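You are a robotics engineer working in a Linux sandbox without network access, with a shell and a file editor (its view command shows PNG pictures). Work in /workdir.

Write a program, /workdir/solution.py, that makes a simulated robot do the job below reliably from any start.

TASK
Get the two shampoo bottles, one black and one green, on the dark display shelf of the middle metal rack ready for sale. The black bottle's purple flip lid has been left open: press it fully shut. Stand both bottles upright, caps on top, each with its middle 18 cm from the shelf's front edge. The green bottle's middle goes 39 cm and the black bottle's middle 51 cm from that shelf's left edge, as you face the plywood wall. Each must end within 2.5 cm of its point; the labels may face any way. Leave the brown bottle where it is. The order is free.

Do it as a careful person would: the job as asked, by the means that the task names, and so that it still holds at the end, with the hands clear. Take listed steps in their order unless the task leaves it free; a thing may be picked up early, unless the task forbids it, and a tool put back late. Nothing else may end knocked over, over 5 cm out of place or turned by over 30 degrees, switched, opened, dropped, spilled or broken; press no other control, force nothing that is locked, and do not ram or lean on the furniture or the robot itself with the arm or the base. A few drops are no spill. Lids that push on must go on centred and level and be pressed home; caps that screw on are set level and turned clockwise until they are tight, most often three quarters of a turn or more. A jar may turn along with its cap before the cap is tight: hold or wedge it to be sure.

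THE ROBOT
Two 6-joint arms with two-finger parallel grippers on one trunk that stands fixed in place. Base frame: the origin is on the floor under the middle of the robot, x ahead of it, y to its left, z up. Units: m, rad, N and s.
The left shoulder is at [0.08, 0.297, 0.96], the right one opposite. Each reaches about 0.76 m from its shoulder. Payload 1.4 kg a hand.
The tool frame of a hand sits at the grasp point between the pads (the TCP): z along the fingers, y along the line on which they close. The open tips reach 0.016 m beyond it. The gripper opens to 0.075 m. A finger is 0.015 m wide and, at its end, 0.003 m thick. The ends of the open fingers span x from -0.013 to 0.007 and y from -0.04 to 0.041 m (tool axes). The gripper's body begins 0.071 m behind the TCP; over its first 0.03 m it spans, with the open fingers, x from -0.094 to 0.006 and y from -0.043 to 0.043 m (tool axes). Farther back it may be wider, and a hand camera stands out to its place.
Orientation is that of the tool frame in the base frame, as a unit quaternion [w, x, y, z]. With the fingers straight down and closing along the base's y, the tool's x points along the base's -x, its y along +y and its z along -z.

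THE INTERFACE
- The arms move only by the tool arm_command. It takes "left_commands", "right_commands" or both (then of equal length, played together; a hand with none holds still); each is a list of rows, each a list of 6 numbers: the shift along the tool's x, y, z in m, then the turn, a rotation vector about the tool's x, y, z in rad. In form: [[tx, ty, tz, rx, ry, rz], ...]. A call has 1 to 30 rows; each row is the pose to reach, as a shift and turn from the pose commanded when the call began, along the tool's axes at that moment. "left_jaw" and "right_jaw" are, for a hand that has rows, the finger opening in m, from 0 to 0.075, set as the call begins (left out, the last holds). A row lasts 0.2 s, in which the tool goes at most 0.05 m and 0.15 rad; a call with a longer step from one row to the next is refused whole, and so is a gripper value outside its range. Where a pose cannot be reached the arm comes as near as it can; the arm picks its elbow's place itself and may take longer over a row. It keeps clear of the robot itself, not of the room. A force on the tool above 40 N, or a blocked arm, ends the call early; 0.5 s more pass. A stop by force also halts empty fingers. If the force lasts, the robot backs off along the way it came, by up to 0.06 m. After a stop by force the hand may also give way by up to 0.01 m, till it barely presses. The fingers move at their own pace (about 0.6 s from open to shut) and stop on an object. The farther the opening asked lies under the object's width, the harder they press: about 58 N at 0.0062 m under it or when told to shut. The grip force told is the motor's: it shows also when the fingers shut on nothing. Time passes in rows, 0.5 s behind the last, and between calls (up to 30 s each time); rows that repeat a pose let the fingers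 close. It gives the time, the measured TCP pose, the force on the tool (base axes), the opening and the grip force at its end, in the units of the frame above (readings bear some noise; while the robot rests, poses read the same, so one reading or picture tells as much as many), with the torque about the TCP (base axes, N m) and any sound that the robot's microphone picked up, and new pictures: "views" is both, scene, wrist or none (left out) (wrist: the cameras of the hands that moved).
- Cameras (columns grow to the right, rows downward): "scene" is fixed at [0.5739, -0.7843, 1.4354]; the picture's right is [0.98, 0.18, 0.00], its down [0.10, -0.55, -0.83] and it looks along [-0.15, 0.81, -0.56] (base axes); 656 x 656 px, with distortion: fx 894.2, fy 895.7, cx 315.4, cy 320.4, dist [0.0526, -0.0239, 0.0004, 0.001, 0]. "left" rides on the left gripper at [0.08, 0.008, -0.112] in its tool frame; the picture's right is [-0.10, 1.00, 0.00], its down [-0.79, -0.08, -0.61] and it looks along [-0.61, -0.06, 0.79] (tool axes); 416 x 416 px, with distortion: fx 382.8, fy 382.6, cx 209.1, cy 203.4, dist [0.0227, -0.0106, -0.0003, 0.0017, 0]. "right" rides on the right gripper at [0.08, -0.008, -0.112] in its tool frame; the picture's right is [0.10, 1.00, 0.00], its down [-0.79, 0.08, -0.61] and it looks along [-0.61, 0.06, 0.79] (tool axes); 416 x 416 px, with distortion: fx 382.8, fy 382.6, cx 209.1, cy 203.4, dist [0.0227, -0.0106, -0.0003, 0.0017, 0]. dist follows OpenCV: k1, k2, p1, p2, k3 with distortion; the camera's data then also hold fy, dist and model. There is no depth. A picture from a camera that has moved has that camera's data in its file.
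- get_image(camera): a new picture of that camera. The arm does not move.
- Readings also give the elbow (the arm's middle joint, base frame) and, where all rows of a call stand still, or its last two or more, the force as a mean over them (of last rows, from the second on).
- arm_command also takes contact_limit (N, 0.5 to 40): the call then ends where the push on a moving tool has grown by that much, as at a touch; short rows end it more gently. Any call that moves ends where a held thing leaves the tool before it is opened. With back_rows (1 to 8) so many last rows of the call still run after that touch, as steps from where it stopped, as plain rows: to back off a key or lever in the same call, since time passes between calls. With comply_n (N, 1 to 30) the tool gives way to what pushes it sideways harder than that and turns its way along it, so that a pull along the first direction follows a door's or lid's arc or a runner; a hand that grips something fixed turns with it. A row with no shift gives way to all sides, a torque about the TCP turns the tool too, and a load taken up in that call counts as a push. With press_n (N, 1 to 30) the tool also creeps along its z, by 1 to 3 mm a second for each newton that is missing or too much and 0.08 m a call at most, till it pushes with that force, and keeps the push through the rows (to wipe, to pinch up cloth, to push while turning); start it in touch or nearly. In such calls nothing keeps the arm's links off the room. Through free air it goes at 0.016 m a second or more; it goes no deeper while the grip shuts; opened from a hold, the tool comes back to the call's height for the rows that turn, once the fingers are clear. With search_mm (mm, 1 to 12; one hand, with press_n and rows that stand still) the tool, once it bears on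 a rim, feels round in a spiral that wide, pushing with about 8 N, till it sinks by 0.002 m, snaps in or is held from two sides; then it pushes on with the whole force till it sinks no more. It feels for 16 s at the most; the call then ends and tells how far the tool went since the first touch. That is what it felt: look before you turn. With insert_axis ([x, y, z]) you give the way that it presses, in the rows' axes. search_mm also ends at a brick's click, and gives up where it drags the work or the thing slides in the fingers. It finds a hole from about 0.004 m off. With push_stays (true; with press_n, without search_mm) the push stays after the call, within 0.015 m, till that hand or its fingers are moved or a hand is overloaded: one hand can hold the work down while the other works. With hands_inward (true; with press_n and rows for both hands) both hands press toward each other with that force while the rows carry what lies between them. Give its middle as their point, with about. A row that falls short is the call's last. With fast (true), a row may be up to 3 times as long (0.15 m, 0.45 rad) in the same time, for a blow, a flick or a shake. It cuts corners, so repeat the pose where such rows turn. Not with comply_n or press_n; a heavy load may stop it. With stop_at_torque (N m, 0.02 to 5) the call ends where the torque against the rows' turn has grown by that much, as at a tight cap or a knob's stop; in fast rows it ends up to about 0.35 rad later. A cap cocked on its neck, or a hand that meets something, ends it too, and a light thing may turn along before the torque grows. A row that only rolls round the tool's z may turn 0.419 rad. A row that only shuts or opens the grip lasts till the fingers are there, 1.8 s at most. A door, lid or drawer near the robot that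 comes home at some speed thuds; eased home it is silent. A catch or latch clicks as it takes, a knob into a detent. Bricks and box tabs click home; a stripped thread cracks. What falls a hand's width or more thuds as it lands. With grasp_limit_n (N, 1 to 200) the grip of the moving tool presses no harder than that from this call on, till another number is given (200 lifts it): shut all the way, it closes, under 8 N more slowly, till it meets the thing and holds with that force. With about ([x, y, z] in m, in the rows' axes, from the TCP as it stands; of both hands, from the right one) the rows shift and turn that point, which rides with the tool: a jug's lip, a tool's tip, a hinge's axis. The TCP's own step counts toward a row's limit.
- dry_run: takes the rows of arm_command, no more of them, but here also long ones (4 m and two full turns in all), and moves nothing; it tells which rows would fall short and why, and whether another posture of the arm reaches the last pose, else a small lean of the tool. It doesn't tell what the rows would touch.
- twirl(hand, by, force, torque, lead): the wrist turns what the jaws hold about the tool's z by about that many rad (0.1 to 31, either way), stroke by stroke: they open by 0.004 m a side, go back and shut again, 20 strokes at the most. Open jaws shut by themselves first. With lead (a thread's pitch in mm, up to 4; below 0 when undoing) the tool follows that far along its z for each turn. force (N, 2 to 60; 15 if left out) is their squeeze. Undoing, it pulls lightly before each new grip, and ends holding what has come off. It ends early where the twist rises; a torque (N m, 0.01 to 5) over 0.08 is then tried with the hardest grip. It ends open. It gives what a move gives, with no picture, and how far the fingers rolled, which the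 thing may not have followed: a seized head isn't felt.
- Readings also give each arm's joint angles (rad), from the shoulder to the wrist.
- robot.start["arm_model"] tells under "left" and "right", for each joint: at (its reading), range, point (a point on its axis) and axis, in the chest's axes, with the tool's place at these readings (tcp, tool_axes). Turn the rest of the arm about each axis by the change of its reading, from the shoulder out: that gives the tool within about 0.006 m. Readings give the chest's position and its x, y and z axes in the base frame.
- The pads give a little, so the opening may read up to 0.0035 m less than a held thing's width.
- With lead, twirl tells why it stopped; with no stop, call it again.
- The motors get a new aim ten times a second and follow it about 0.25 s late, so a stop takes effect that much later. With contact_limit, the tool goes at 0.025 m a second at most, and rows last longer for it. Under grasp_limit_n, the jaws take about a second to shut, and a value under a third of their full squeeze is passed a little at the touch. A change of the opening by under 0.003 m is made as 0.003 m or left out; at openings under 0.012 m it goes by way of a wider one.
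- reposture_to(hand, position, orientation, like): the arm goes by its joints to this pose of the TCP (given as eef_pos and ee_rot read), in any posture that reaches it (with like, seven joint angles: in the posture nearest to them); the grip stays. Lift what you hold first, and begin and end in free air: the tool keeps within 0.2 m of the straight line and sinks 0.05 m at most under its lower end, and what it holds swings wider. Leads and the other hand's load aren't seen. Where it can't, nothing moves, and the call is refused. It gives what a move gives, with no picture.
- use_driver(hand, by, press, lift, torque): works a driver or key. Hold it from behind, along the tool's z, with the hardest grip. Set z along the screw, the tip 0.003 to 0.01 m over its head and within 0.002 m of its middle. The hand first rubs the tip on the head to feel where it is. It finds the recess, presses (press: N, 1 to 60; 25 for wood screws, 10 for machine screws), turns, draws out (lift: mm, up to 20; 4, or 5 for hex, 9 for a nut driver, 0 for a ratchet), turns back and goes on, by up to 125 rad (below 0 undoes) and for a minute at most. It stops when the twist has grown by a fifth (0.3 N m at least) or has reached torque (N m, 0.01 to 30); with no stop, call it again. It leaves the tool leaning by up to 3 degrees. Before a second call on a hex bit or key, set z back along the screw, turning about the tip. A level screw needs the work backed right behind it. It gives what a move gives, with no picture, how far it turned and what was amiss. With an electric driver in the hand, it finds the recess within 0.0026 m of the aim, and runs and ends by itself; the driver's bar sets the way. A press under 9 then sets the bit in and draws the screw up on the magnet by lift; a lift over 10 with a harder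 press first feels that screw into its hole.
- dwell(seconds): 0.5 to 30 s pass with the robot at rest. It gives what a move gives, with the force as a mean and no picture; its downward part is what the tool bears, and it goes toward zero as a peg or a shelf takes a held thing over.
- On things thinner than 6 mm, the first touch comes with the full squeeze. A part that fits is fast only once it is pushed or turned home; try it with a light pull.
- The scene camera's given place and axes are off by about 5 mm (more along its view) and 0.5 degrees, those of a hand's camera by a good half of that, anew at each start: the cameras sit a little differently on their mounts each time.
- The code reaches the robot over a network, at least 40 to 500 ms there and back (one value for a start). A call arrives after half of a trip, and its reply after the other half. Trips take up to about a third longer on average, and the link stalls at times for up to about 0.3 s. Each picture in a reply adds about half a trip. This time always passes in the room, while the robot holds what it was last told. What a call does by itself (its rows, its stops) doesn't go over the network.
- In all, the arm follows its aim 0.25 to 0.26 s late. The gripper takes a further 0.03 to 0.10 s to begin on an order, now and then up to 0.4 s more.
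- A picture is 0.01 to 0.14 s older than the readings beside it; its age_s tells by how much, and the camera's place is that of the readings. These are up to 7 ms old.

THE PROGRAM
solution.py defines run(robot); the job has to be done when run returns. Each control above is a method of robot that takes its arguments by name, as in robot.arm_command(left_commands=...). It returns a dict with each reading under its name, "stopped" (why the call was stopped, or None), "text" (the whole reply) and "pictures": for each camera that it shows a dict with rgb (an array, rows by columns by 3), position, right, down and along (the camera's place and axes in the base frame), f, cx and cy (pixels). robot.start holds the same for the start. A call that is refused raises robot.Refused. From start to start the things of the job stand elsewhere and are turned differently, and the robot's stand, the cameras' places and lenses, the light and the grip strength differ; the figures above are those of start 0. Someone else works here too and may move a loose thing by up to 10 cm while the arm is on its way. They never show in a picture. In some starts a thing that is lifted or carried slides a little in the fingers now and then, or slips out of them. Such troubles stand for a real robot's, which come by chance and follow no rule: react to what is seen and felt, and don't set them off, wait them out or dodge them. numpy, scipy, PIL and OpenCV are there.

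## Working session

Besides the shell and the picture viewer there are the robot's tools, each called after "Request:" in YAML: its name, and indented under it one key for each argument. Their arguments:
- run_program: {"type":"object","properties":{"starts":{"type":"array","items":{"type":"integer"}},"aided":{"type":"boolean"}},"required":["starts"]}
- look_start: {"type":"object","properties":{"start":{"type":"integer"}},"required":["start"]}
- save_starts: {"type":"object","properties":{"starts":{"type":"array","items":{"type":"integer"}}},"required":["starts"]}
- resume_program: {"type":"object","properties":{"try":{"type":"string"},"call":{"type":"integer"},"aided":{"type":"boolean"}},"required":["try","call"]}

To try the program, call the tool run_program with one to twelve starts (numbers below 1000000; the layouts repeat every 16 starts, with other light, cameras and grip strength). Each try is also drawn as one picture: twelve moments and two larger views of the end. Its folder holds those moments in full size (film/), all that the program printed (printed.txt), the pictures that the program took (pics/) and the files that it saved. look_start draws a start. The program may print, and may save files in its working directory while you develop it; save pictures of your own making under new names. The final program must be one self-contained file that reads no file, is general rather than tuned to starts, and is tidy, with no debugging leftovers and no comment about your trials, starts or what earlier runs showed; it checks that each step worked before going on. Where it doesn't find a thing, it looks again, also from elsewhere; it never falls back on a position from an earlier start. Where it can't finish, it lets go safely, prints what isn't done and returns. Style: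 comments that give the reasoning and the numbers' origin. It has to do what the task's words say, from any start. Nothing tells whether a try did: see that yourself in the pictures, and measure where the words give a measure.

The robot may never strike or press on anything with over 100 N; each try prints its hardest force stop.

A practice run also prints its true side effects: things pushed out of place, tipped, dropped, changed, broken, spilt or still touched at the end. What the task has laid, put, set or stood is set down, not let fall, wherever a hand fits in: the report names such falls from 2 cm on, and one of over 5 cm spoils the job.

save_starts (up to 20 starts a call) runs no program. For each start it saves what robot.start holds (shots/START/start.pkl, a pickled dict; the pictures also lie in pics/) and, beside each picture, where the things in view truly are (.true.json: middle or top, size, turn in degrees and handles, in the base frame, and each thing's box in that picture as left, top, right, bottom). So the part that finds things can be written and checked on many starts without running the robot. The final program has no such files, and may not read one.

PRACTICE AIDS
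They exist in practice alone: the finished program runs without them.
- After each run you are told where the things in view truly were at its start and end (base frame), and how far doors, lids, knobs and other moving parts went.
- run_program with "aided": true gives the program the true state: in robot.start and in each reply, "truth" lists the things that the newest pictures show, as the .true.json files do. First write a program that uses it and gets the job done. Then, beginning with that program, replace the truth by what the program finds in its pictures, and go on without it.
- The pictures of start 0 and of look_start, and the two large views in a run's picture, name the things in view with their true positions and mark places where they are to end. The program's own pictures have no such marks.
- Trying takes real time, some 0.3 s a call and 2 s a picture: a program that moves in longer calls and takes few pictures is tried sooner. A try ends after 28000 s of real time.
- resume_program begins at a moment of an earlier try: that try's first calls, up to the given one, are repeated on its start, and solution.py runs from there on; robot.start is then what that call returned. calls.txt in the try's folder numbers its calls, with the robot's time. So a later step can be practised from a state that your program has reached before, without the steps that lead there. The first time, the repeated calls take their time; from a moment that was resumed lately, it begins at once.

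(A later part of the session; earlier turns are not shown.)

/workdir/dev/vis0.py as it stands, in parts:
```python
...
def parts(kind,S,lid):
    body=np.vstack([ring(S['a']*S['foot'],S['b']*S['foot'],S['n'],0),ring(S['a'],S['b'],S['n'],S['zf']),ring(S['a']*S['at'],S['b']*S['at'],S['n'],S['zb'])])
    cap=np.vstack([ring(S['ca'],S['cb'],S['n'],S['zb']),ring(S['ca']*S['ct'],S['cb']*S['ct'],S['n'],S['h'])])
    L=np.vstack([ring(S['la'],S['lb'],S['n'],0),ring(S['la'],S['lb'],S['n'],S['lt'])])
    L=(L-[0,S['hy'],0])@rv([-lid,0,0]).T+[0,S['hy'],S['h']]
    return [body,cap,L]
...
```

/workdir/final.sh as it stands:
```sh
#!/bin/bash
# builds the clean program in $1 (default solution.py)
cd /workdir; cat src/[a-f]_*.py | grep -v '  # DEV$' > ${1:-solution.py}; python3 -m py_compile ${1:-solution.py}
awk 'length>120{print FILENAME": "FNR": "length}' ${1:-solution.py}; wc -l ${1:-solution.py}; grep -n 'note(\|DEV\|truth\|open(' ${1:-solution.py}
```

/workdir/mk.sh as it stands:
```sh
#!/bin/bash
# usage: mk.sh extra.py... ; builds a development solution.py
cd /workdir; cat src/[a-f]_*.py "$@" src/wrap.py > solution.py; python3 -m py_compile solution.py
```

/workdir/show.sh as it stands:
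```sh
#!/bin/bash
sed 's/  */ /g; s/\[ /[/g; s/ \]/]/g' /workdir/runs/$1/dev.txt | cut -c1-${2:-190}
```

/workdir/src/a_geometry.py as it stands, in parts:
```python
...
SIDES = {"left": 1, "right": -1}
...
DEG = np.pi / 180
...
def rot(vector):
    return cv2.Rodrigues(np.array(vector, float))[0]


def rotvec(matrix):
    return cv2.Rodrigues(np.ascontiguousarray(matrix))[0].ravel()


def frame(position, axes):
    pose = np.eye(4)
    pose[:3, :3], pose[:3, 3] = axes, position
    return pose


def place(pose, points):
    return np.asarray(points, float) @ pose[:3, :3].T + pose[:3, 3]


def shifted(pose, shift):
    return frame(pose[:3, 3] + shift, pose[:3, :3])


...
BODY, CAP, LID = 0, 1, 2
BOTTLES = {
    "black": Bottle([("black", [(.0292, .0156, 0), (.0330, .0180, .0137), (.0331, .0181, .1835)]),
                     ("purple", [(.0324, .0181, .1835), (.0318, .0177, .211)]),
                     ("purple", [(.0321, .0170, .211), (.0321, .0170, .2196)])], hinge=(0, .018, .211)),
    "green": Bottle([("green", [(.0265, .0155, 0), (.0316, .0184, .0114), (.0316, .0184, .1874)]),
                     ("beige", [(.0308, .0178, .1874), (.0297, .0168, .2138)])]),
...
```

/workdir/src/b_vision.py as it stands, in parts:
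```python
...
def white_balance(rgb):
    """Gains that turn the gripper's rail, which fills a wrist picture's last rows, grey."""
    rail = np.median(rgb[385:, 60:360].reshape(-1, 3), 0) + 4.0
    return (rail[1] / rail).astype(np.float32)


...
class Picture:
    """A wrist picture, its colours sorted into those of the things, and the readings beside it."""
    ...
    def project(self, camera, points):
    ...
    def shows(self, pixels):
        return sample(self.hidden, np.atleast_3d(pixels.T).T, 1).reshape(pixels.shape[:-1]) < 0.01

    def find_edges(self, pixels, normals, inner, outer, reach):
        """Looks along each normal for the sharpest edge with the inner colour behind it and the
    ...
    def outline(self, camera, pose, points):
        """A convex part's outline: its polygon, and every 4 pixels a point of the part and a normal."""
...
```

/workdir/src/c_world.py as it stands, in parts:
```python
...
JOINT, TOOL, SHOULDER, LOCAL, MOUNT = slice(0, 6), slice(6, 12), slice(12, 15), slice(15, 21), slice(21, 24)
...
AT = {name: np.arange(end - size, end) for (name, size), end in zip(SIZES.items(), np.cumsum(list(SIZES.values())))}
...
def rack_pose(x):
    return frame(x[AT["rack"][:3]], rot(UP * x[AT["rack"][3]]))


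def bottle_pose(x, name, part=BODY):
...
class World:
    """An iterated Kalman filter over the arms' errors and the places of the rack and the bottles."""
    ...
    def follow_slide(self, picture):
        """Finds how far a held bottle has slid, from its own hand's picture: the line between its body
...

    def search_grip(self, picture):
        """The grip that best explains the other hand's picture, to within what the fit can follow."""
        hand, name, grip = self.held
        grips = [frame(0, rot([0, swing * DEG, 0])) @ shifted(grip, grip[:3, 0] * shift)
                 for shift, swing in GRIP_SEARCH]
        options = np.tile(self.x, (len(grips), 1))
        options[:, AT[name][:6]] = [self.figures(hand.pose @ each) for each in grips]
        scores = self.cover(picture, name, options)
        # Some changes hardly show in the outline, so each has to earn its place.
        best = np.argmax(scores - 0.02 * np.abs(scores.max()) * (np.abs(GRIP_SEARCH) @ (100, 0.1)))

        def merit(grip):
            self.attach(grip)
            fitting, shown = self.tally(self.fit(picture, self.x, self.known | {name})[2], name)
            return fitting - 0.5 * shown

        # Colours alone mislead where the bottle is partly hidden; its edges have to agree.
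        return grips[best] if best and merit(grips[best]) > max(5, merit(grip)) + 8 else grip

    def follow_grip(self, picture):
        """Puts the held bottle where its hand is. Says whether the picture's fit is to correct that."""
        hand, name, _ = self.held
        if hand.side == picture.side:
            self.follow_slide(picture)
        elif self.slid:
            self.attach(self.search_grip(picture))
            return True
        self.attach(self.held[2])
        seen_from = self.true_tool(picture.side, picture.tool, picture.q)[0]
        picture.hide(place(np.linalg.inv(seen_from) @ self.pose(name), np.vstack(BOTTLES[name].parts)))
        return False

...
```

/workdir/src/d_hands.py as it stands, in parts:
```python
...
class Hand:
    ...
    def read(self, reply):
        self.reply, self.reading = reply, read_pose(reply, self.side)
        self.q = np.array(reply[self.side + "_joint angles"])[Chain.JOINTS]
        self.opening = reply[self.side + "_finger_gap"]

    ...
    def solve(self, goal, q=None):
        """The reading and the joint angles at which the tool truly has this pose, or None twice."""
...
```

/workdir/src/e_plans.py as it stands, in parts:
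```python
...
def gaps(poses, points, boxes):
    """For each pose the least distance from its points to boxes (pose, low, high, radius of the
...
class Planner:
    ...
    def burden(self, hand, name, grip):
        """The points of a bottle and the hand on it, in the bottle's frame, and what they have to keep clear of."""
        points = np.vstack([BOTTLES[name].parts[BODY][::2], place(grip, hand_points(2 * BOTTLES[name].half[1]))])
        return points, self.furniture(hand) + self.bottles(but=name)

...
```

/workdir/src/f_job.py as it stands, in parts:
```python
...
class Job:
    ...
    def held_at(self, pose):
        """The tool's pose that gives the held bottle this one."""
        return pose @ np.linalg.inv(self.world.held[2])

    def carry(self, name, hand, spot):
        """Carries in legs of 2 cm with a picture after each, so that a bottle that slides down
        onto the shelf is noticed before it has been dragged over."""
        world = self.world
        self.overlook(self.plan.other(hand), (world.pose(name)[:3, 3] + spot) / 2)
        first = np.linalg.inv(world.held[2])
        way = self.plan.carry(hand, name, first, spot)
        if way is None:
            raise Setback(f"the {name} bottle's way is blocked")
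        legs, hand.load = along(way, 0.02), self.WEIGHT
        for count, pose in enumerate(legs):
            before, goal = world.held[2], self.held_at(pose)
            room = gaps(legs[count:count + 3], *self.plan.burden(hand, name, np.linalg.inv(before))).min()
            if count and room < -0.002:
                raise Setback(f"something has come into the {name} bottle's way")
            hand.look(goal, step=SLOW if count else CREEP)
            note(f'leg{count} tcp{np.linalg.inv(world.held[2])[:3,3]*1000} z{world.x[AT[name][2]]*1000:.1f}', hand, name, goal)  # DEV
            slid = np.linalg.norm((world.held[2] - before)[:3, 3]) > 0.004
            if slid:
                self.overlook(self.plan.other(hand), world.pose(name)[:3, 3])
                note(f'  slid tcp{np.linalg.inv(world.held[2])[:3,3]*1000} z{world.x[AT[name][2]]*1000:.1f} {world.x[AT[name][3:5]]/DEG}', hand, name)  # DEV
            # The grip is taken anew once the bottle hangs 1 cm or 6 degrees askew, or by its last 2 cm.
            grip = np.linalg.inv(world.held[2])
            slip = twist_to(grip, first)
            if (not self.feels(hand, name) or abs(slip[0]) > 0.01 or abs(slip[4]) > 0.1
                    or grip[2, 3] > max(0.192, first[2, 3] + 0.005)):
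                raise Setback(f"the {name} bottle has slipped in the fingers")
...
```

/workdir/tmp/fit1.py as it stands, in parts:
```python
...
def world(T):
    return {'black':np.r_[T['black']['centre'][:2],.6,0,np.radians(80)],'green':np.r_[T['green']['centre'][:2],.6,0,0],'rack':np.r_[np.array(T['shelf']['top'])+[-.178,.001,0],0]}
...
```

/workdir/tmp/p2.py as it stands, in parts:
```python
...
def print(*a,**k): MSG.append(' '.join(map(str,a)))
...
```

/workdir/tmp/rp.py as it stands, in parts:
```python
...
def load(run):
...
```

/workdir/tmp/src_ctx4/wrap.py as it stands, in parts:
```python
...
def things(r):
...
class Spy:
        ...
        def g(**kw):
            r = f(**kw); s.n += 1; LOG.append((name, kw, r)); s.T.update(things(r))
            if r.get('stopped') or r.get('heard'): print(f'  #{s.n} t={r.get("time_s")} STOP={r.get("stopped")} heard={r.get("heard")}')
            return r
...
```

View /workdir/tmp/w.png

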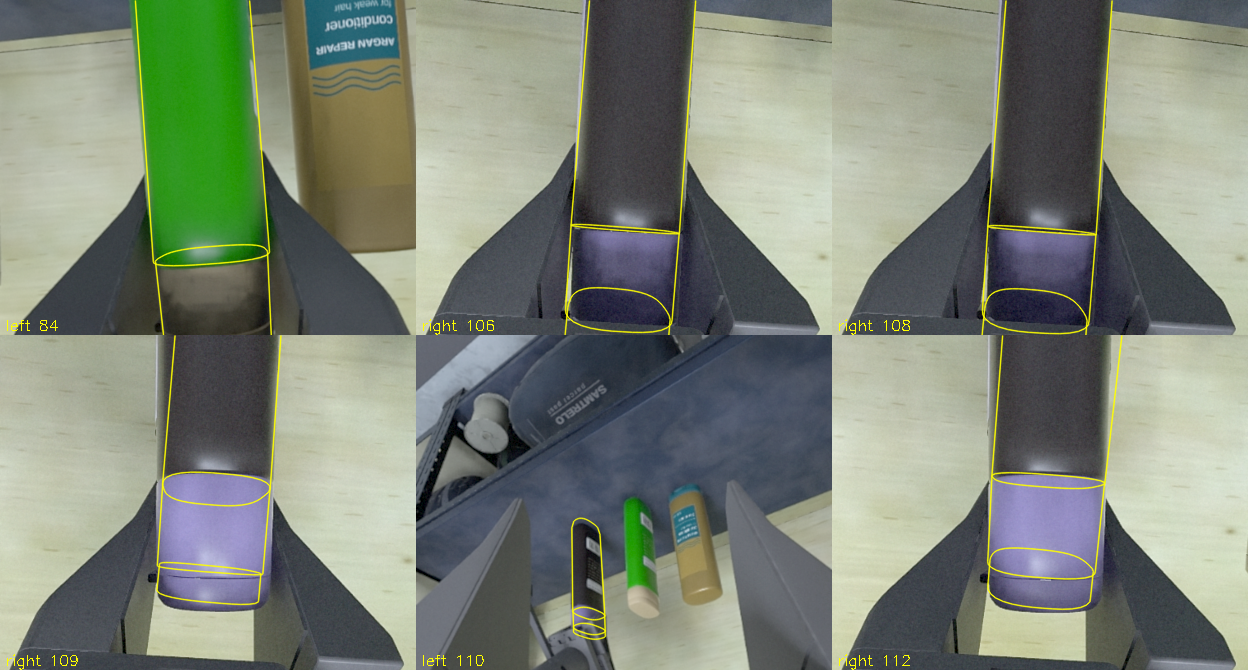

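```bash
cd /workdir; cat > tmp/mkheld.py <<'EOF'
"""collects the own-hand pictures with a held bottle from the logs"""
import sys; sys.path.insert(0,'/workdir/tmp')
from rp import *
import os
out=[]
for d in sorted(glob.glob('/workdir/runs/01[78]_*')+glob.glob('/workdir/runs/02[0-9]_*')):
    if not os.path.exists(d+'/log.pkl'): continue
    L=pickle.load(open(d+'/log.pkl','rb')); S=L[0][2]; G={s:white_balance(S['pictures'][s]['rgb']) for s in SIDES}; n=0; k=0
    for l in L[1:]:
        if l[0]!='see': n+=1; r=l[2]; continue
        pre=pickle.loads(l[2][0]); held=pre[4]
        if held and held[0]==l[1]:
            t=things(r); name=held[1]
            if name in t and name+'lid' in t:
                ax=np.array(t[name+'lid']['centre'])-t[name]['centre']; ax/=np.linalg.norm(ax); x=l[2][1]
                out.append(dict(run=d[14:],n=n,reply={a:b for a,b in r.items() if a!='truth'},side=l[1],gain=G[l[1]],name=name,grip=held[2],cap=pre[5],mount=x[AT[l[1]][MOUNT]],true=np.degrees(ax[1]),est=np.degrees((np.linalg.inv(rack_pose(x))@bottle_pose(x,name))[1,2])))
pickle.dump(out,open('/workdir/tmp/held.pkl','wb')); print(len(out))
EOF
python3 tmp/mkheld.py
cat > tmp/t8.py <<'EOF'
import sys; sys.path.insert(0,'/workdir/tmp')
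from rp import *
D=pickle.load(open('/workdir/tmp/held.pkl','rb'))
def roll(p,name,grip,mount,colours,off):
    camera=shifted(p.mount,mount); total=0
    for reach in (20,10,5):
        _,points,normals=p.outline(camera,grip,BOTTLES[name].parts[BODY])
        pixels=p.project(camera,place(grip,points))
        keep=p.shows(pixels)&(pixels>4).all(1)&(np.abs(normals[:,0])>.9)
        points,normals,pixels=points[keep],normals[keep],pixels[keep]
        if keep.sum()<10: return np.nan,0
        found,out=p.find_edges(pixels,normals,*colours,reach)
        moves=[frame(0,rot(grip[:3,0]*1e-3))@grip,shifted(grip,grip[:3,1]*1e-3*off/.05)]
        rows=np.array([np.sum((p.project(camera,place(m,points))-pixels)*normals,1)/1e-3 for m in moves]+[np.ones(len(points))*50]).T
        x=np.zeros(3)
        for scale in (reach,reach/2,reach/4):
            w=found/(1+((out-rows@x)/scale)**2)**2/4
            x=np.linalg.solve(rows.T@(w[:,None]*rows)+np.eye(3)/.05**2,rows.T@(w*out))
        grip=frame(0,rot(grip[:3,0]*x[0]))@grip; total+=x[0]
    return total,min((found&(normals[:,0]>0)).sum(),(found&(normals[:,0]<0)).sum())
R=[]
for d in D:
    p=Picture(d['reply'],d['side'],d['gain']); W=World({}); W.held=(None,d['name'],d['grip']); W.cap_line=d['cap']; W.follow_slide(p); g=W.held[2]
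    row=[d['true']-d['est']]
    for colours in ((d['name'],None),('finger','wood')):
        for off in (1e-5,.001):
            r,c=roll(p,d['name'],g,d['mount'],colours,off); row+=[-r/DEG,c]
    R.append(row+[d['name']=='black',np.linalg.inv(g)[2,3]*1000])
R=np.array(R); pickle.dump(R,open('/workdir/tmp/R.pkl','wb'))
np.set_printoptions(precision=2)
for b in (1,0):
    m=R[:,9]==b; print('black' if b else 'green',m.sum(),'now: mean %.2f std %.2f max %.1f'%(R[m,0].mean(),R[m,0].std(),np.abs(R[m,0]).max()))
    for k in (1,3,5,7):
        ok=m&(R[:,k+1]>=8); e=R[ok,0]-R[ok,k]; print('  variant',k,'ok',ok.sum(),'mean %.2f std %.2f max %.1f'%(e.mean(),e.std(),np.abs(e).max()))
EOF
python3 tmp/t8.py
```

```text
403
black 230 now: mean 1.15 std 0.65 max 4.4
  variant 1 ok 228 mean 0.00 std 0.60 max 2.8
  variant 3 ok 226 mean 0.26 std 0.49 max 1.6
  variant 5 ok 228 mean 0.37 std 0.67 max 2.5
  variant 7 ok 226 mean 0.49 std 0.52 max 2.5
green 173 now: mean 35.61 std 12.48 max 53.9
  variant 1 ok 173 mean 34.30 std 12.42 max 52.5
  variant 3 ok 173 mean 34.44 std 12.49 max 52.9
  variant 5 ok 166 mean 35.08 std 11.77 max 52.5
  variant 7 ok 166 mean 35.23 std 11.83 max 52.9
```

```bash
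cd /workdir; python3 - <<'EOF'
s=open('tmp/mkheld.py').read()
s=s.replace("if name in t and name+'lid' in t:","lids=[o['centre'] for o in r.get('truth',[]) if o['name']=='flip lid' and name in t and np.linalg.norm(np.subtract(o['centre'],t[name]['centre'])[:2])<.025]\n            if lids:")
s=s.replace("np.array(t[name+'lid']['centre'])","np.array(lids[0])")
open('tmp/mkheld.py','w').write(s)
EOF
python3 tmp/mkheld.py; cat >> tmp/t8.py <<'EOF'
last=None
for d,r in zip(D,R):
    if abs(r[0])>2.2 or abs(r[0]-r[3])>1.3: print(d['run'],d['n'],d['name'],r[[0,1,3,4,10]])
EOF
python3 tmp/t8.py
```

```text
439
black 230 now: mean 1.15 std 0.65 max 4.4
  variant 1 ok 228 mean 0.00 std 0.60 max 2.8
  variant 3 ok 226 mean 0.26 std 0.49 max 1.6
  variant 5 ok 228 mean 0.37 std 0.67 max 2.5
  variant 7 ok 226 mean 0.49 std 0.52 max 2.5
green 209 now: mean 1.29 std 0.46 max 2.4
  variant 1 ok 209 mean -0.07 std 0.53 max 1.3
  variant 3 ok 209 mean 0.06 std 0.45 max 1.1
  variant 5 ok 202 mean -0.28 std 0.58 max 1.6
  variant 7 ok 202 mean -0.12 std 0.39 max 1.2
017_start10 39 black [  2.06   3.43   0.56   4.   190.06]
018_start58 70 green [  2.34   1.41   1.57  32.   173.6 ]
018_start58 71 green [  2.35   1.4    1.54  32.   173.6 ]
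018_start58 73 green [  2.39   1.65   1.56  32.   173.6 ]
018_start69 39 black [  0.99   2.42   2.6   30.   197.81]
018_start69 40 black [  1.09   2.02   2.58  30.   198.31]
018_start69 70 green [  2.23   1.73   1.54  32.   167.45]
020_start100 151 black [  4.21   1.56   5.43   1.   203.23]
020_start100 154 black [  3.05   0.3    3.11   9.   203.89]
020_start100 171 black [  4.15   3.57   2.59  11.   199.15]
020_start100 174 black [  4.38   2.14   2.87   8.   199.15]
021_start100 65 black [  1.77   1.45   0.42  31.   165.93]
021_start100 109 black [  4.19   2.66   4.49  26.   193.28]
021_start100 112 black [  3.44   2.8    4.52  25.   196.36]
```

```bash
cd /workdir; python3 - <<'EOF'
def edit(path, pairs):
    s = open(path).read()
    for a, b in pairs:
        assert s.count(a) == 1, (path, s.count(a), a)
        s = s.replace(a, b)
    open(path, 'w').write(s)
edit('src/c_world.py', [
('''    def search_grip(self, picture):
''', '''    def follow_lean(self, picture):
        """Finds how a held bottle leans toward one pad, from its two sides in its own hand's picture.
        Its faces are not quite flat: held by its cap it leans by half of what would tip it over."""
        hand, name, grip = self.held
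        bottle, camera = BOTTLES[name], shifted(picture.mount, self.x[AT[hand.side][MOUNT]])
        for reach in (20, 10, 5):
            _, points, normals = picture.outline(camera, grip, bottle.parts[BODY])
            pixels = picture.project(camera, place(grip, points))
            found, out = picture.find_edges(pixels, normals, bottle.colours[BODY], None, reach)
            found &= np.abs(normals[:, 0]) > 0.9
            # The unknowns count in standard deviations: 0.05 rad of lean, 1 mm off centre, 2.5 pixels of girth.
            changed = frame(0, rot(grip[:3, 0] * 0.05)) @ grip, shifted(grip, grip[:3, 1] * 0.001)
            rows = [np.sum((picture.project(camera, place(each, points)) - pixels) * normals, 1) for each in changed]
            rows, x = np.array(rows + [np.full(len(points), 2.5)]), np.zeros(3)
            for scale in (reach, reach / 2, reach / 4):
                weight = found / (1 + ((out - x @ rows) / scale) ** 2) ** 2 / 4
                x = np.linalg.solve(rows * weight @ rows.T + np.eye(3), rows * weight @ out)
            grip = frame(0, rot(grip[:3, 0] * 0.05 * x[0])) @ grip
        self.held = hand, name, grip

    def search_grip(self, picture):
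'''),
('''            self.follow_slide(picture)
''', '''            self.follow_slide(picture)
            self.follow_lean(picture)
'''),
])
edit('src/f_job.py', [
('''        first = np.linalg.inv(world.held[2])
        way =''', '''        first = np.linalg.inv(world.held[2])  # like before and grip below: the tool's pose in the bottle's frame
        way ='''),
('''            before, goal = world.held[2], self.held_at(pose)
            room = gaps(legs[count:count + 3], *self.plan.burden(hand, name, np.linalg.inv(before))).min()
            if count and room < -0.002:
''', '''            before, goal = np.linalg.inv(world.held[2]), self.held_at(pose)
            if count and gaps(legs[count:count + 3], *self.plan.burden(hand, name, before)).min() < -0.002:
'''),
('''            slid = np.linalg.norm((world.held[2] - before)[:3, 3]) > 0.004
''', '''            slid = abs((np.linalg.inv(world.held[2]) - before)[2, 3]) > 0.004
'''),
])
EOF
sed -i "s#runs/01\[78\]_\*#runs/01[5678]_*#; s#cap=pre\[5\]#cap=pre[5] if len(pre)>5 else None#" tmp/mkheld.py; python3 tmp/mkheld.py
cat > tmp/t8.py <<'EOF'
import sys; sys.path.insert(0,'/workdir/tmp')
from rp import *
D=pickle.load(open('/workdir/tmp/held.pkl','rb')); R=[]; t=time.time()
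class H: pass
for d in D:
    p=Picture(d['reply'],d['side'],d['gain']); W=World({}); h=H(); h.side=d['side']; W.x[AT[h.side][MOUNT]]=d['mount']
    W.held=(h,d['name'],d['grip']); W.cap_line=d['cap']; W.follow_slide(p); g=W.held[2]; W.follow_lean(p)
    r=-rotvec(g[:3,:3].T@W.held[2][:3,:3])[0]/DEG; g2=W.held[2]; W.follow_lean(p); r2=-rotvec(g[:3,:3].T@W.held[2][:3,:3])[0]/DEG
    R.append([d['true']-d['est'],r,r2,d['name']=='black',np.linalg.inv(g)[2,3]*1000])
R=np.array(R); np.set_printoptions(precision=2); print('s/pic',(time.time()-t)/len(D))
for b in (1,0):
    m=R[:,3]==b
    for e in R[m,0],R[m,0]-R[m,1],R[m,0]-R[m,2]: print('black' if b else 'green',m.sum(),'mean %.2f std %.2f max %.1f'%(e.mean(),e.std(),np.abs(e).max()))
for d,r in zip(D,R):
    if abs(r[0])>2.7 or abs(r[0]-r[1])>1.5 or abs(r[0]-r[2])>1.5: print(d['run'],d['n'],d['name'],r[[0,1,2,4]])
EOF
python3 tmp/t8.py
```

```text
638
s/pic 0.02715621211312034
black 319 mean 1.03 std 0.68 max 4.4
black 319 mean 0.21 std 0.55 max 2.1
black 319 mean 0.18 std 0.57 max 1.9
green 319 mean 1.15 std 0.56 max 3.1
green 319 mean 0.04 std 0.48 max 1.6
green 319 mean 0.04 std 0.49 max 2.0
015_start10 36 black [  0.75   2.29   2.29 167.62]
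015_start10 39 black [  0.6   -1.18  -1.18 160.08]
015_start10 54 black [ -0.05   1.9    1.88 167.7 ]
015_start10 56 black [ -0.14   1.59   1.61 161.85]
015_start32 107 green [  1.68   0.22  -0.33 167.54]
015_start33 89 green [  2.81   3.65   3.64 191.65]
015_start33 91 green [  2.9    2.67   2.48 195.28]
015_start34 133 green [  0.28   1.86   1.96 166.63]
016_start37 47 black [ -0.14   1.49   1.54 197.54]
016_start44 77 green [  2.77   3.36   3.55 162.39]
016_start44 81 green [  3.06   4.07   4.02 163.47]
018_start69 39 black [  0.99   2.43   2.49 197.81]
020_start100 151 black [  4.21   3.05   5.42 203.23]
020_start100 154 black [  3.05   3.06   3.07 203.89]
020_start100 171 black [  4.15   2.92   2.63 199.15]
020_start100 174 black [  4.38   2.33   3.52 199.15]
021_start100 109 black [  4.19   4.43   4.47 193.28]
021_start100 112 black [  3.44   3.73   4.55 196.36]
```

```bash
cd /workdir; ./mk.sh; timeout 300 python3 tmp/p2.py 0 6 0
```

```text
bad 0 of 6
```

Request:
run_program:
  starts: [100,101,102,10,33,47]
  aided: true

```text
start 100: the program ran to its end; ended at 174 s after 74 calls; force stops 0; side effects: none; picture: runs/022_start100/film.png
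truly, at the start (base frame, m): flip lid middle [0.492, -0.074, 0.83], turned to 80.0 degrees (shut 0.0, open 165.0); shampoo bottle middle [0.492, -0.093, 0.705], turned 0.0 degrees; middle rack display shelf top [0.578, -0.001, 0.6], turned -90.0 degrees; shampoo bottle middle [0.462, 0.082, 0.703], turned 0.0 degrees; flip lid middle [0.462, 0.082, 0.81], turned to -0.0 degrees (shut 0.0, open 165.0)
truly, at the end (base frame, m): flip lid middle [0.57, -0.067, 0.815], turned to -0.0 degrees (shut 0.0, open 165.0); shampoo bottle middle [0.57, -0.067, 0.705], turned 0.0 degrees; middle rack display shelf top [0.578, -0.001, 0.6], turned -90.0 degrees; shampoo bottle middle [0.581, 0.059, 0.703], turned 1.0 degrees
truly, parts that move: flip lid turns from 0 (shut) to 165 (open) degrees: 80 at the start, -0 to 80 on the way, -0 at the end; flip lid turns from 0 (shut) to 165 (open) degrees: -0 at the start, -0 to -0 on the way, 0 at the end; flip lid turns from 0 (shut) to 165 (open) degrees: 0 at the start, 0 to 0 on the way, 0 at the end; flip lid turns from 0 (shut) to 165 (open) degrees: -0 at the start, -0 to -0 on the way, -0 at the end; flip lid turns from 0 (shut) to 165 (open) degrees: 0 at the start, 0 to 0 on the way, 0 at the end; flip lid turns from 0 (shut) to 165 (open) degrees: 0 at the start, 0 to 0 on the way, 0 at the end; flip lid turns from 0 (shut) to 165 (open) degrees: 0 at the start, 0 to 0 on the way, 0 at the end; flip lid turns from 0 (shut) to 165 (open) degrees: 0 at the start, 0 to 0 on the way, 0 at the end
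Done.
calls 74 pictures 48 real 213

start 101: the program ran to its end; ended at 181 s after 76 calls; force stops 0; side effects: none; picture: runs/022_start101/film.png
truly, at the start (base frame, m): flip lid middle [0.495, -0.008, 0.83], turned to 80.0 degrees (shut 0.0, open 165.0); shampoo bottle middle [0.495, -0.027, 0.705], turned 0.0 degrees; middle rack display shelf top [0.628, -0.101, 0.6], turned -90.0 degrees; shampoo bottle middle [0.492, 0.032, 0.703], turned 0.0 degrees; flip lid middle [0.492, 0.032, 0.81], turned to -0.0 degrees (shut 0.0, open 165.0); conditioner bottle middle [0.653, 0.125, 0.706], turned -86.0 degrees
truly, at the end (base frame, m): flip lid middle [0.63, -0.158, 0.815], turned to -0.0 degrees (shut 0.0, open 165.0); shampoo bottle middle [0.63, -0.158, 0.705], turned 1.0 degrees; middle rack display shelf top [0.628, -0.101, 0.6], turned -90.0 degrees; shampoo bottle middle [0.633, -0.037, 0.703], turned 0.0 degrees
truly, parts that move: flip lid turns from 0 (shut) to 165 (open) degrees: 80 at the start, -0 to 80 on the way, -0 at the end; flip lid turns from 0 (shut) to 165 (open) degrees: -0 at the start, -0 to -0 on the way, -0 at the end; flip lid turns from 0 (shut) to 165 (open) degrees: 0 at the start, 0 to 0 on the way, 0 at the end; flip lid turns from 0 (shut) to 165 (open) degrees: 4.3 at the start, 4.3 to 4.3 on the way, 4.3 at the end; flip lid turns from 0 (shut) to 165 (open) degrees: -0 at the start, -0 to -0 on the way, -0 at the end; flip lid turns from 0 (shut) to 165 (open) degrees: -0 at the start, -0 to -0 on the way, -0 at the end; flip lid turns from 0 (shut) to 165 (open) degrees: -0 at the start, -0 to -0 on the way, -0 at the end; flip lid turns from 0 (shut) to 165 (open) degrees: -0 at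 the start, -0 to -0 on the way, -0 at the end
Done.
calls 76 pictures 55 real 231

start 102: the program ran to its end; ended at 284 s after 124 calls; force stops 0; side effects: none; picture: runs/022_start102/film.png
truly, at the start (base frame, m): flip lid middle [0.446, 0.024, 0.83], turned to 80.0 degrees (shut 0.0, open 165.0); shampoo bottle middle [0.446, 0.005, 0.705], turned 0.0 degrees; middle rack display shelf top [0.578, -0.051, 0.6], turned -90.0 degrees; shampoo bottle middle [0.438, 0.201, 0.703], turned 0.0 degrees; flip lid middle [0.438, 0.201, 0.81], turned to -0.0 degrees (shut 0.0, open 165.0); conditioner bottle middle [0.603, 0.293, 0.706], turned -86.0 degrees
truly, at the end (base frame, m): flip lid middle [0.579, -0.111, 0.815], turned to -0.0 degrees (shut 0.0, open 165.0); shampoo bottle middle [0.579, -0.11, 0.705], turned 1.0 degrees; middle rack display shelf top [0.578, -0.051, 0.6], turned -90.0 degrees; shampoo bottle middle [0.577, 0.014, 0.703], turned 0.0 degrees
truly, parts that move: flip lid turns from 0 (shut) to 165 (open) degrees: 80 at the start, -0 to 80 on the way, -0 at the end; flip lid turns from 0 (shut) to 165 (open) degrees: -0 at the start, -0 to -0 on the way, -0 at the end; flip lid turns from 0 (shut) to 165 (open) degrees: -0 at the start, -0 to -0 on the way, -0 at the end; flip lid turns from 0 (shut) to 165 (open) degrees: -0 at the start, -0 to -0 on the way, -0 at the end; flip lid turns from 0 (shut) to 165 (open) degrees: -0 at the start, -0 to -0 on the way, -0 at the end; flip lid turns from 0 (shut) to 165 (open) degrees: 0 at the start, 0 to 0 on the way, 0 at the end; flip lid turns from 0 (shut) to 165 (open) degrees: 0 at the start, 0 to 0 on the way, 0 at the end; flip lid turns from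 0 (shut) to 165 (open) degrees: 0 at the start, 0 to 0 on the way, 0 at the end
Starting the step again: the green bottle has slipped in the fingers.
Done.
calls 124 pictures 83 real 363

start 10: the program ran to its end; ended at 179 s after 76 calls; force stops 0; side effects: none; picture: runs/022_start10/film.png
truly, at the start (base frame, m): flip lid middle [0.404, -0.237, 0.83], turned to 80.0 degrees (shut 0.0, open 165.0); shampoo bottle middle [0.404, -0.256, 0.705], turned 0.0 degrees; middle rack display shelf top [0.528, -0.1, 0.6], turned -90.0 degrees; shampoo bottle middle [0.378, -0.036, 0.703], turned 0.0 degrees; flip lid middle [0.378, -0.036, 0.81], turned to -0.0 degrees (shut 0.0, open 165.0); conditioner bottle middle [0.553, 0.072, 0.706], turned -86.0 degrees
truly, at the end (base frame, m): flip lid middle [0.528, -0.162, 0.815], turned to -0.0 degrees (shut 0.0, open 165.0); shampoo bottle middle [0.528, -0.162, 0.705], turned 0.0 degrees; middle rack display shelf top [0.528, -0.1, 0.6], turned -90.0 degrees; shampoo bottle middle [0.531, -0.043, 0.703], turned 0.0 degrees; flip lid middle [0.531, -0.043, 0.81], turned to -0.0 degrees (shut 0.0, open 165.0)
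truly, parts that move: flip lid turns from 0 (shut) to 165 (open) degrees: 80 at the start, 0 to 80 on the way, 0 at the end; flip lid turns from 0 (shut) to 165 (open) degrees: -0 at the start, -0 to -0 on the way, -0 at the end; flip lid turns from 0 (shut) to 165 (open) degrees: 0 at the start, 0 to 0 on the way, 0 at the end; flip lid turns from 0 (shut) to 165 (open) degrees: 0 at the start, 0 to 0 on the way, 0 at the end; flip lid turns from 0 (shut) to 165 (open) degrees: 0 at the start, 0 to 0 on the way, 0 at the end; flip lid turns from 0 (shut) to 165 (open) degrees: 0 at the start, 0 to 0 on the way, 0 at the end; flip lid turns from 0 (shut) to 165 (open) degrees: 0 at the start, 0 to 0 on the way, 0 at the end; flip lid turns from 0 (shut) to 165 (open) degrees: 0 at the start, 0 to 0 on the way, 0 at the end
Done.
calls 76 pictures 53 real 230

start 33: the program ran to its end; ended at 172 s after 77 calls; force stops 0; side effects: none; picture: runs/022_start33/film.png
truly, at the start (base frame, m): flip lid middle [0.463, -0.06, 0.83], turned to 80.0 degrees (shut 0.0, open 165.0); shampoo bottle middle [0.463, -0.079, 0.705], turned 0.0 degrees; middle rack display shelf top [0.578, -0.051, 0.6], turned -90.0 degrees; shampoo bottle middle [0.44, 0.093, 0.703], turned 0.0 degrees; flip lid middle [0.44, 0.093, 0.81], turned to -0.0 degrees (shut 0.0, open 165.0)
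truly, at the end (base frame, m): flip lid middle [0.576, -0.111, 0.815], turned to 0.0 degrees (shut 0.0, open 165.0); shampoo bottle middle [0.576, -0.11, 0.705], turned 0.0 degrees; middle rack display shelf top [0.578, -0.051, 0.6], turned -90.0 degrees; shampoo bottle middle [0.577, 0.011, 0.703], turned 1.0 degrees
truly, parts that move: flip lid turns from 0 (shut) to 165 (open) degrees: 80 at the start, -0 to 80 on the way, -0 at the end; flip lid turns from 0 (shut) to 165 (open) degrees: -0 at the start, -0 to -0 on the way, -0 at the end; flip lid turns from 0 (shut) to 165 (open) degrees: 0 at the start, 0 to 0 on the way, 0 at the end; flip lid turns from 0 (shut) to 165 (open) degrees: 0 at the start, 0 to 0 on the way, -0 at the end; flip lid turns from 0 (shut) to 165 (open) degrees: -0 at the start, -0 to -0 on the way, -0 at the end; flip lid turns from 0 (shut) to 165 (open) degrees: -0 at the start, -0 to -0 on the way, -0 at the end; flip lid turns from 0 (shut) to 165 (open) degrees: -0 at the start, -0 to -0 on the way, -0 at the end; flip lid turns from 0 (shut) to 165 (open) degrees: -0 at the start, -0 to -0 on the way, -0 at the end
Done.
calls 77 pictures 52 real 216

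start 47: the program ran to its end; ended at 190 s after 83 calls; force stops 0; side effects: none; picture: runs/022_start47/film.png
truly, at the start (base frame, m): flip lid middle [0.467, -0.079, 0.83], turned to 80.0 degrees (shut 0.0, open 165.0); shampoo bottle middle [0.467, -0.098, 0.705], turned 0.0 degrees; middle rack display shelf top [0.578, -0.101, 0.6], turned -90.0 degrees; shampoo bottle middle [0.445, 0.095, 0.703], turned 0.0 degrees; flip lid middle [0.445, 0.095, 0.81], turned to -0.0 degrees (shut 0.0, open 165.0)
truly, at the end (base frame, m): flip lid middle [0.573, -0.155, 0.815], turned to -0.0 degrees (shut 0.0, open 165.0); shampoo bottle middle [0.573, -0.155, 0.705], turned 1.0 degrees; middle rack display shelf top [0.578, -0.101, 0.6], turned -90.0 degrees; shampoo bottle middle [0.587, -0.038, 0.703], turned 0.0 degrees
truly, parts that move: flip lid turns from 0 (shut) to 165 (open) degrees: 80 at the start, -0 to 80 on the way, -0 at the end; flip lid turns from 0 (shut) to 165 (open) degrees: -0 at the start, -0 to -0 on the way, -0 at the end; flip lid turns from 0 (shut) to 165 (open) degrees: 0 at the start, 0 to 0 on the way, 0 at the end; flip lid turns from 0 (shut) to 165 (open) degrees: 0 at the start, 0 to 0 on the way, 0 at the end; flip lid turns from 0 (shut) to 165 (open) degrees: 0 at the start, 0 to 0 on the way, 0 at the end; flip lid turns from 0 (shut) to 165 (open) degrees: 0.2 at the start, 0.2 to 0.2 on the way, 0.2 at the end; flip lid turns from 0 (shut) to 165 (open) degrees: 0.2 at the start, 0.2 to 0.2 on the way, 0.2 at the end; flip lid turns from 0 (shut) to 165 (open) degrees: 0.2 at the start, 0.2 to 0.2 on the way, 0.2 at the end
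Done.
calls 83 pictures 58 real 257
```

```bash
cd /workdir; ./final.sh; cp solution.py tmp/final_v3.py; md5sum solution.py; for d in runs/022_*; do r=$(basename $d); echo "== $r"; ./show.sh $r 120 | grep 'Start\|slid\|down\|STOP=s' | sed 's/ lid.*//'; done; ./show.sh 022_start102 120 | grep -v ' see ' | grep -B3 -A6 'Starting'
```

```text
1428 solution.py
695c21437484dd48ee5d04e36b6acef0  solution.py
== 022_start10
#43 down z14.7 [0.2 -0.5] W3.8 gap36.4 T[529 -163 720] tilt0
#45 down z-1.0 [-0.1 0.4] T[528 -161 705] tilt0
#69 down z15.6 [-0.1 -0.1] W3.3 gap35.3 T[531 -42 718] tilt1
#71 down z-0.5 [-0.1 0.1] T[531 -42 703] tilt1
== 022_start100
#41 down z13.6 [-0.5 0.6] W3.8 gap36.5 T[573 -65 720] tilt1
#43 down z-1.1 [-0.4 0.4] T[570 -66 706] tilt1
#64 down z14.1 [-0. 0.] W3.3 gap35.3 T[581 59 716] tilt0
#66 down z0.9 [-0.1 -0.1] T[581 59 703] tilt0
== 022_start101
#44 down z14.6 [0.9 0.2] W3.5 gap37.6 T[631 -156 720] tilt1
#46 down z-1.6 [-1.1 -0.] T[631 -156 706] tilt1
#69 down z13.6 [0.4 0.1] W3.3 gap35.3 T[632 -36 716] tilt0
#71 down z0.6 [0.3 -0.3] T[634 -36 703] tilt0
== 022_start102
#43 down z13.4 [-0. 0.4] W3.8 gap36.3 T[569 -112 721] tilt1
#45 down z-1.2 [-0.2 0.2] T[566 -113 706] tilt1
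#62 slid tcp[2.6 -0. 186.1] z0.2 [-0.6 0.9] W3.6 gap34.7 T[452 180 703] tilt2
#65 slid tcp[3.6 -0. 208.7] z3.3 [-0.9 1.7] W3.6 gap36.3 T[462 171 703] tilt1
Starting the step again: the green bottle has slipped in the fingers.
#65 down z3.3 [-0.9 1.7] W3.6 gap36.3 T[462 171 703] tilt1
#68 down z2.0 [0.8 0.6] T[461 169 703] tilt0
#96 down z13.7 [-0.2 0.2] W3.4 gap35.0 T[578 13 715] tilt0
#98 down z1.7 [-0. 0.1] T[577 13 703] tilt0
#117 down z14.6 [-0.3 0.5] W3.8 gap36.3 T[581 -108 720] tilt1
#119 down z-0.2 [-0.2 0.2] T[579 -109 706] tilt1
== 022_start33
#43 down z14.2 [0.1 0.2] W3.6 gap36.3 T[577 -109 720] tilt0
#45 down z-1.1 [0.2 0.1] T[576 -110 705] tilt0
#70 down z14.3 [0.2 0.] W3.4 gap35.3 T[578 11 715] tilt0
#72 down z3.1 [-0.3 -0.8] T[575 11 703] tilt1
== 022_start47
#38 slid tcp[6.9 0.1 189.2] z-0.9 [-3.1 1.6] W3.6 gap35.6 T[480 -107 706] tilt2
#45 down z14.3 [-0.4 0.] W3.6 gap35.6 T[571 -158 720] tilt1
#48 down z-1.7 [-0.1 -0.2] T[571 -158 706] tilt1
#64 slid tcp[8.1 -0.1 185.2] z2.4 [-3.2 1.7] W3.6 gap34.3 T[443 86 704] tilt3
#75 down z15.0 [-0.1 0.] W3.3 gap34.3 T[582 -36 714] tilt1
#78 down z2.6 [-0.3 -2.1] T[585 -38 704] tilt2
#62 slid tcp[2.6 -0. 186.1] z0.2 [-0.6 0.9] W3.6 gap34.7 T[452 180 703] tilt2
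#64 leg2 tcp[2.6 -0. 207.6] z4.0 d[4.7 2.2 9.2][0.4 -1.6 0.6] W3.6 gap36.3 T[462 171 703] tilt1
#65 slid tcp[3.6 -0. 208.7] z3.3 [-0.9 1.7] W3.6 gap36.3 T[462 171 703] tilt1
Starting the step again: the green bottle has slipped in the fingers.
#65 down z3.3 [-0.9 1.7] W3.6 gap36.3 T[462 171 703] tilt1
#68 down z2.0 [0.8 0.6] T[461 169 703] tilt0
PLAN green ('left', np.float64(168.0), 50, 0.075, array([-68.9, -1.3, 57.9]))
#77 in1 d[-1.1 0.3 -2.4][0.1 0.3 -0.4] T[461 169 703] tilt0
#78 in0.5 d[-0.6 -1. -1.8][0.2 0. -0.1] T[461 169 703] tilt0
#82 in0 d[-0.4 -0.4 -0.4][-0. -0. -0.] T[461 169 703] tilt0
```

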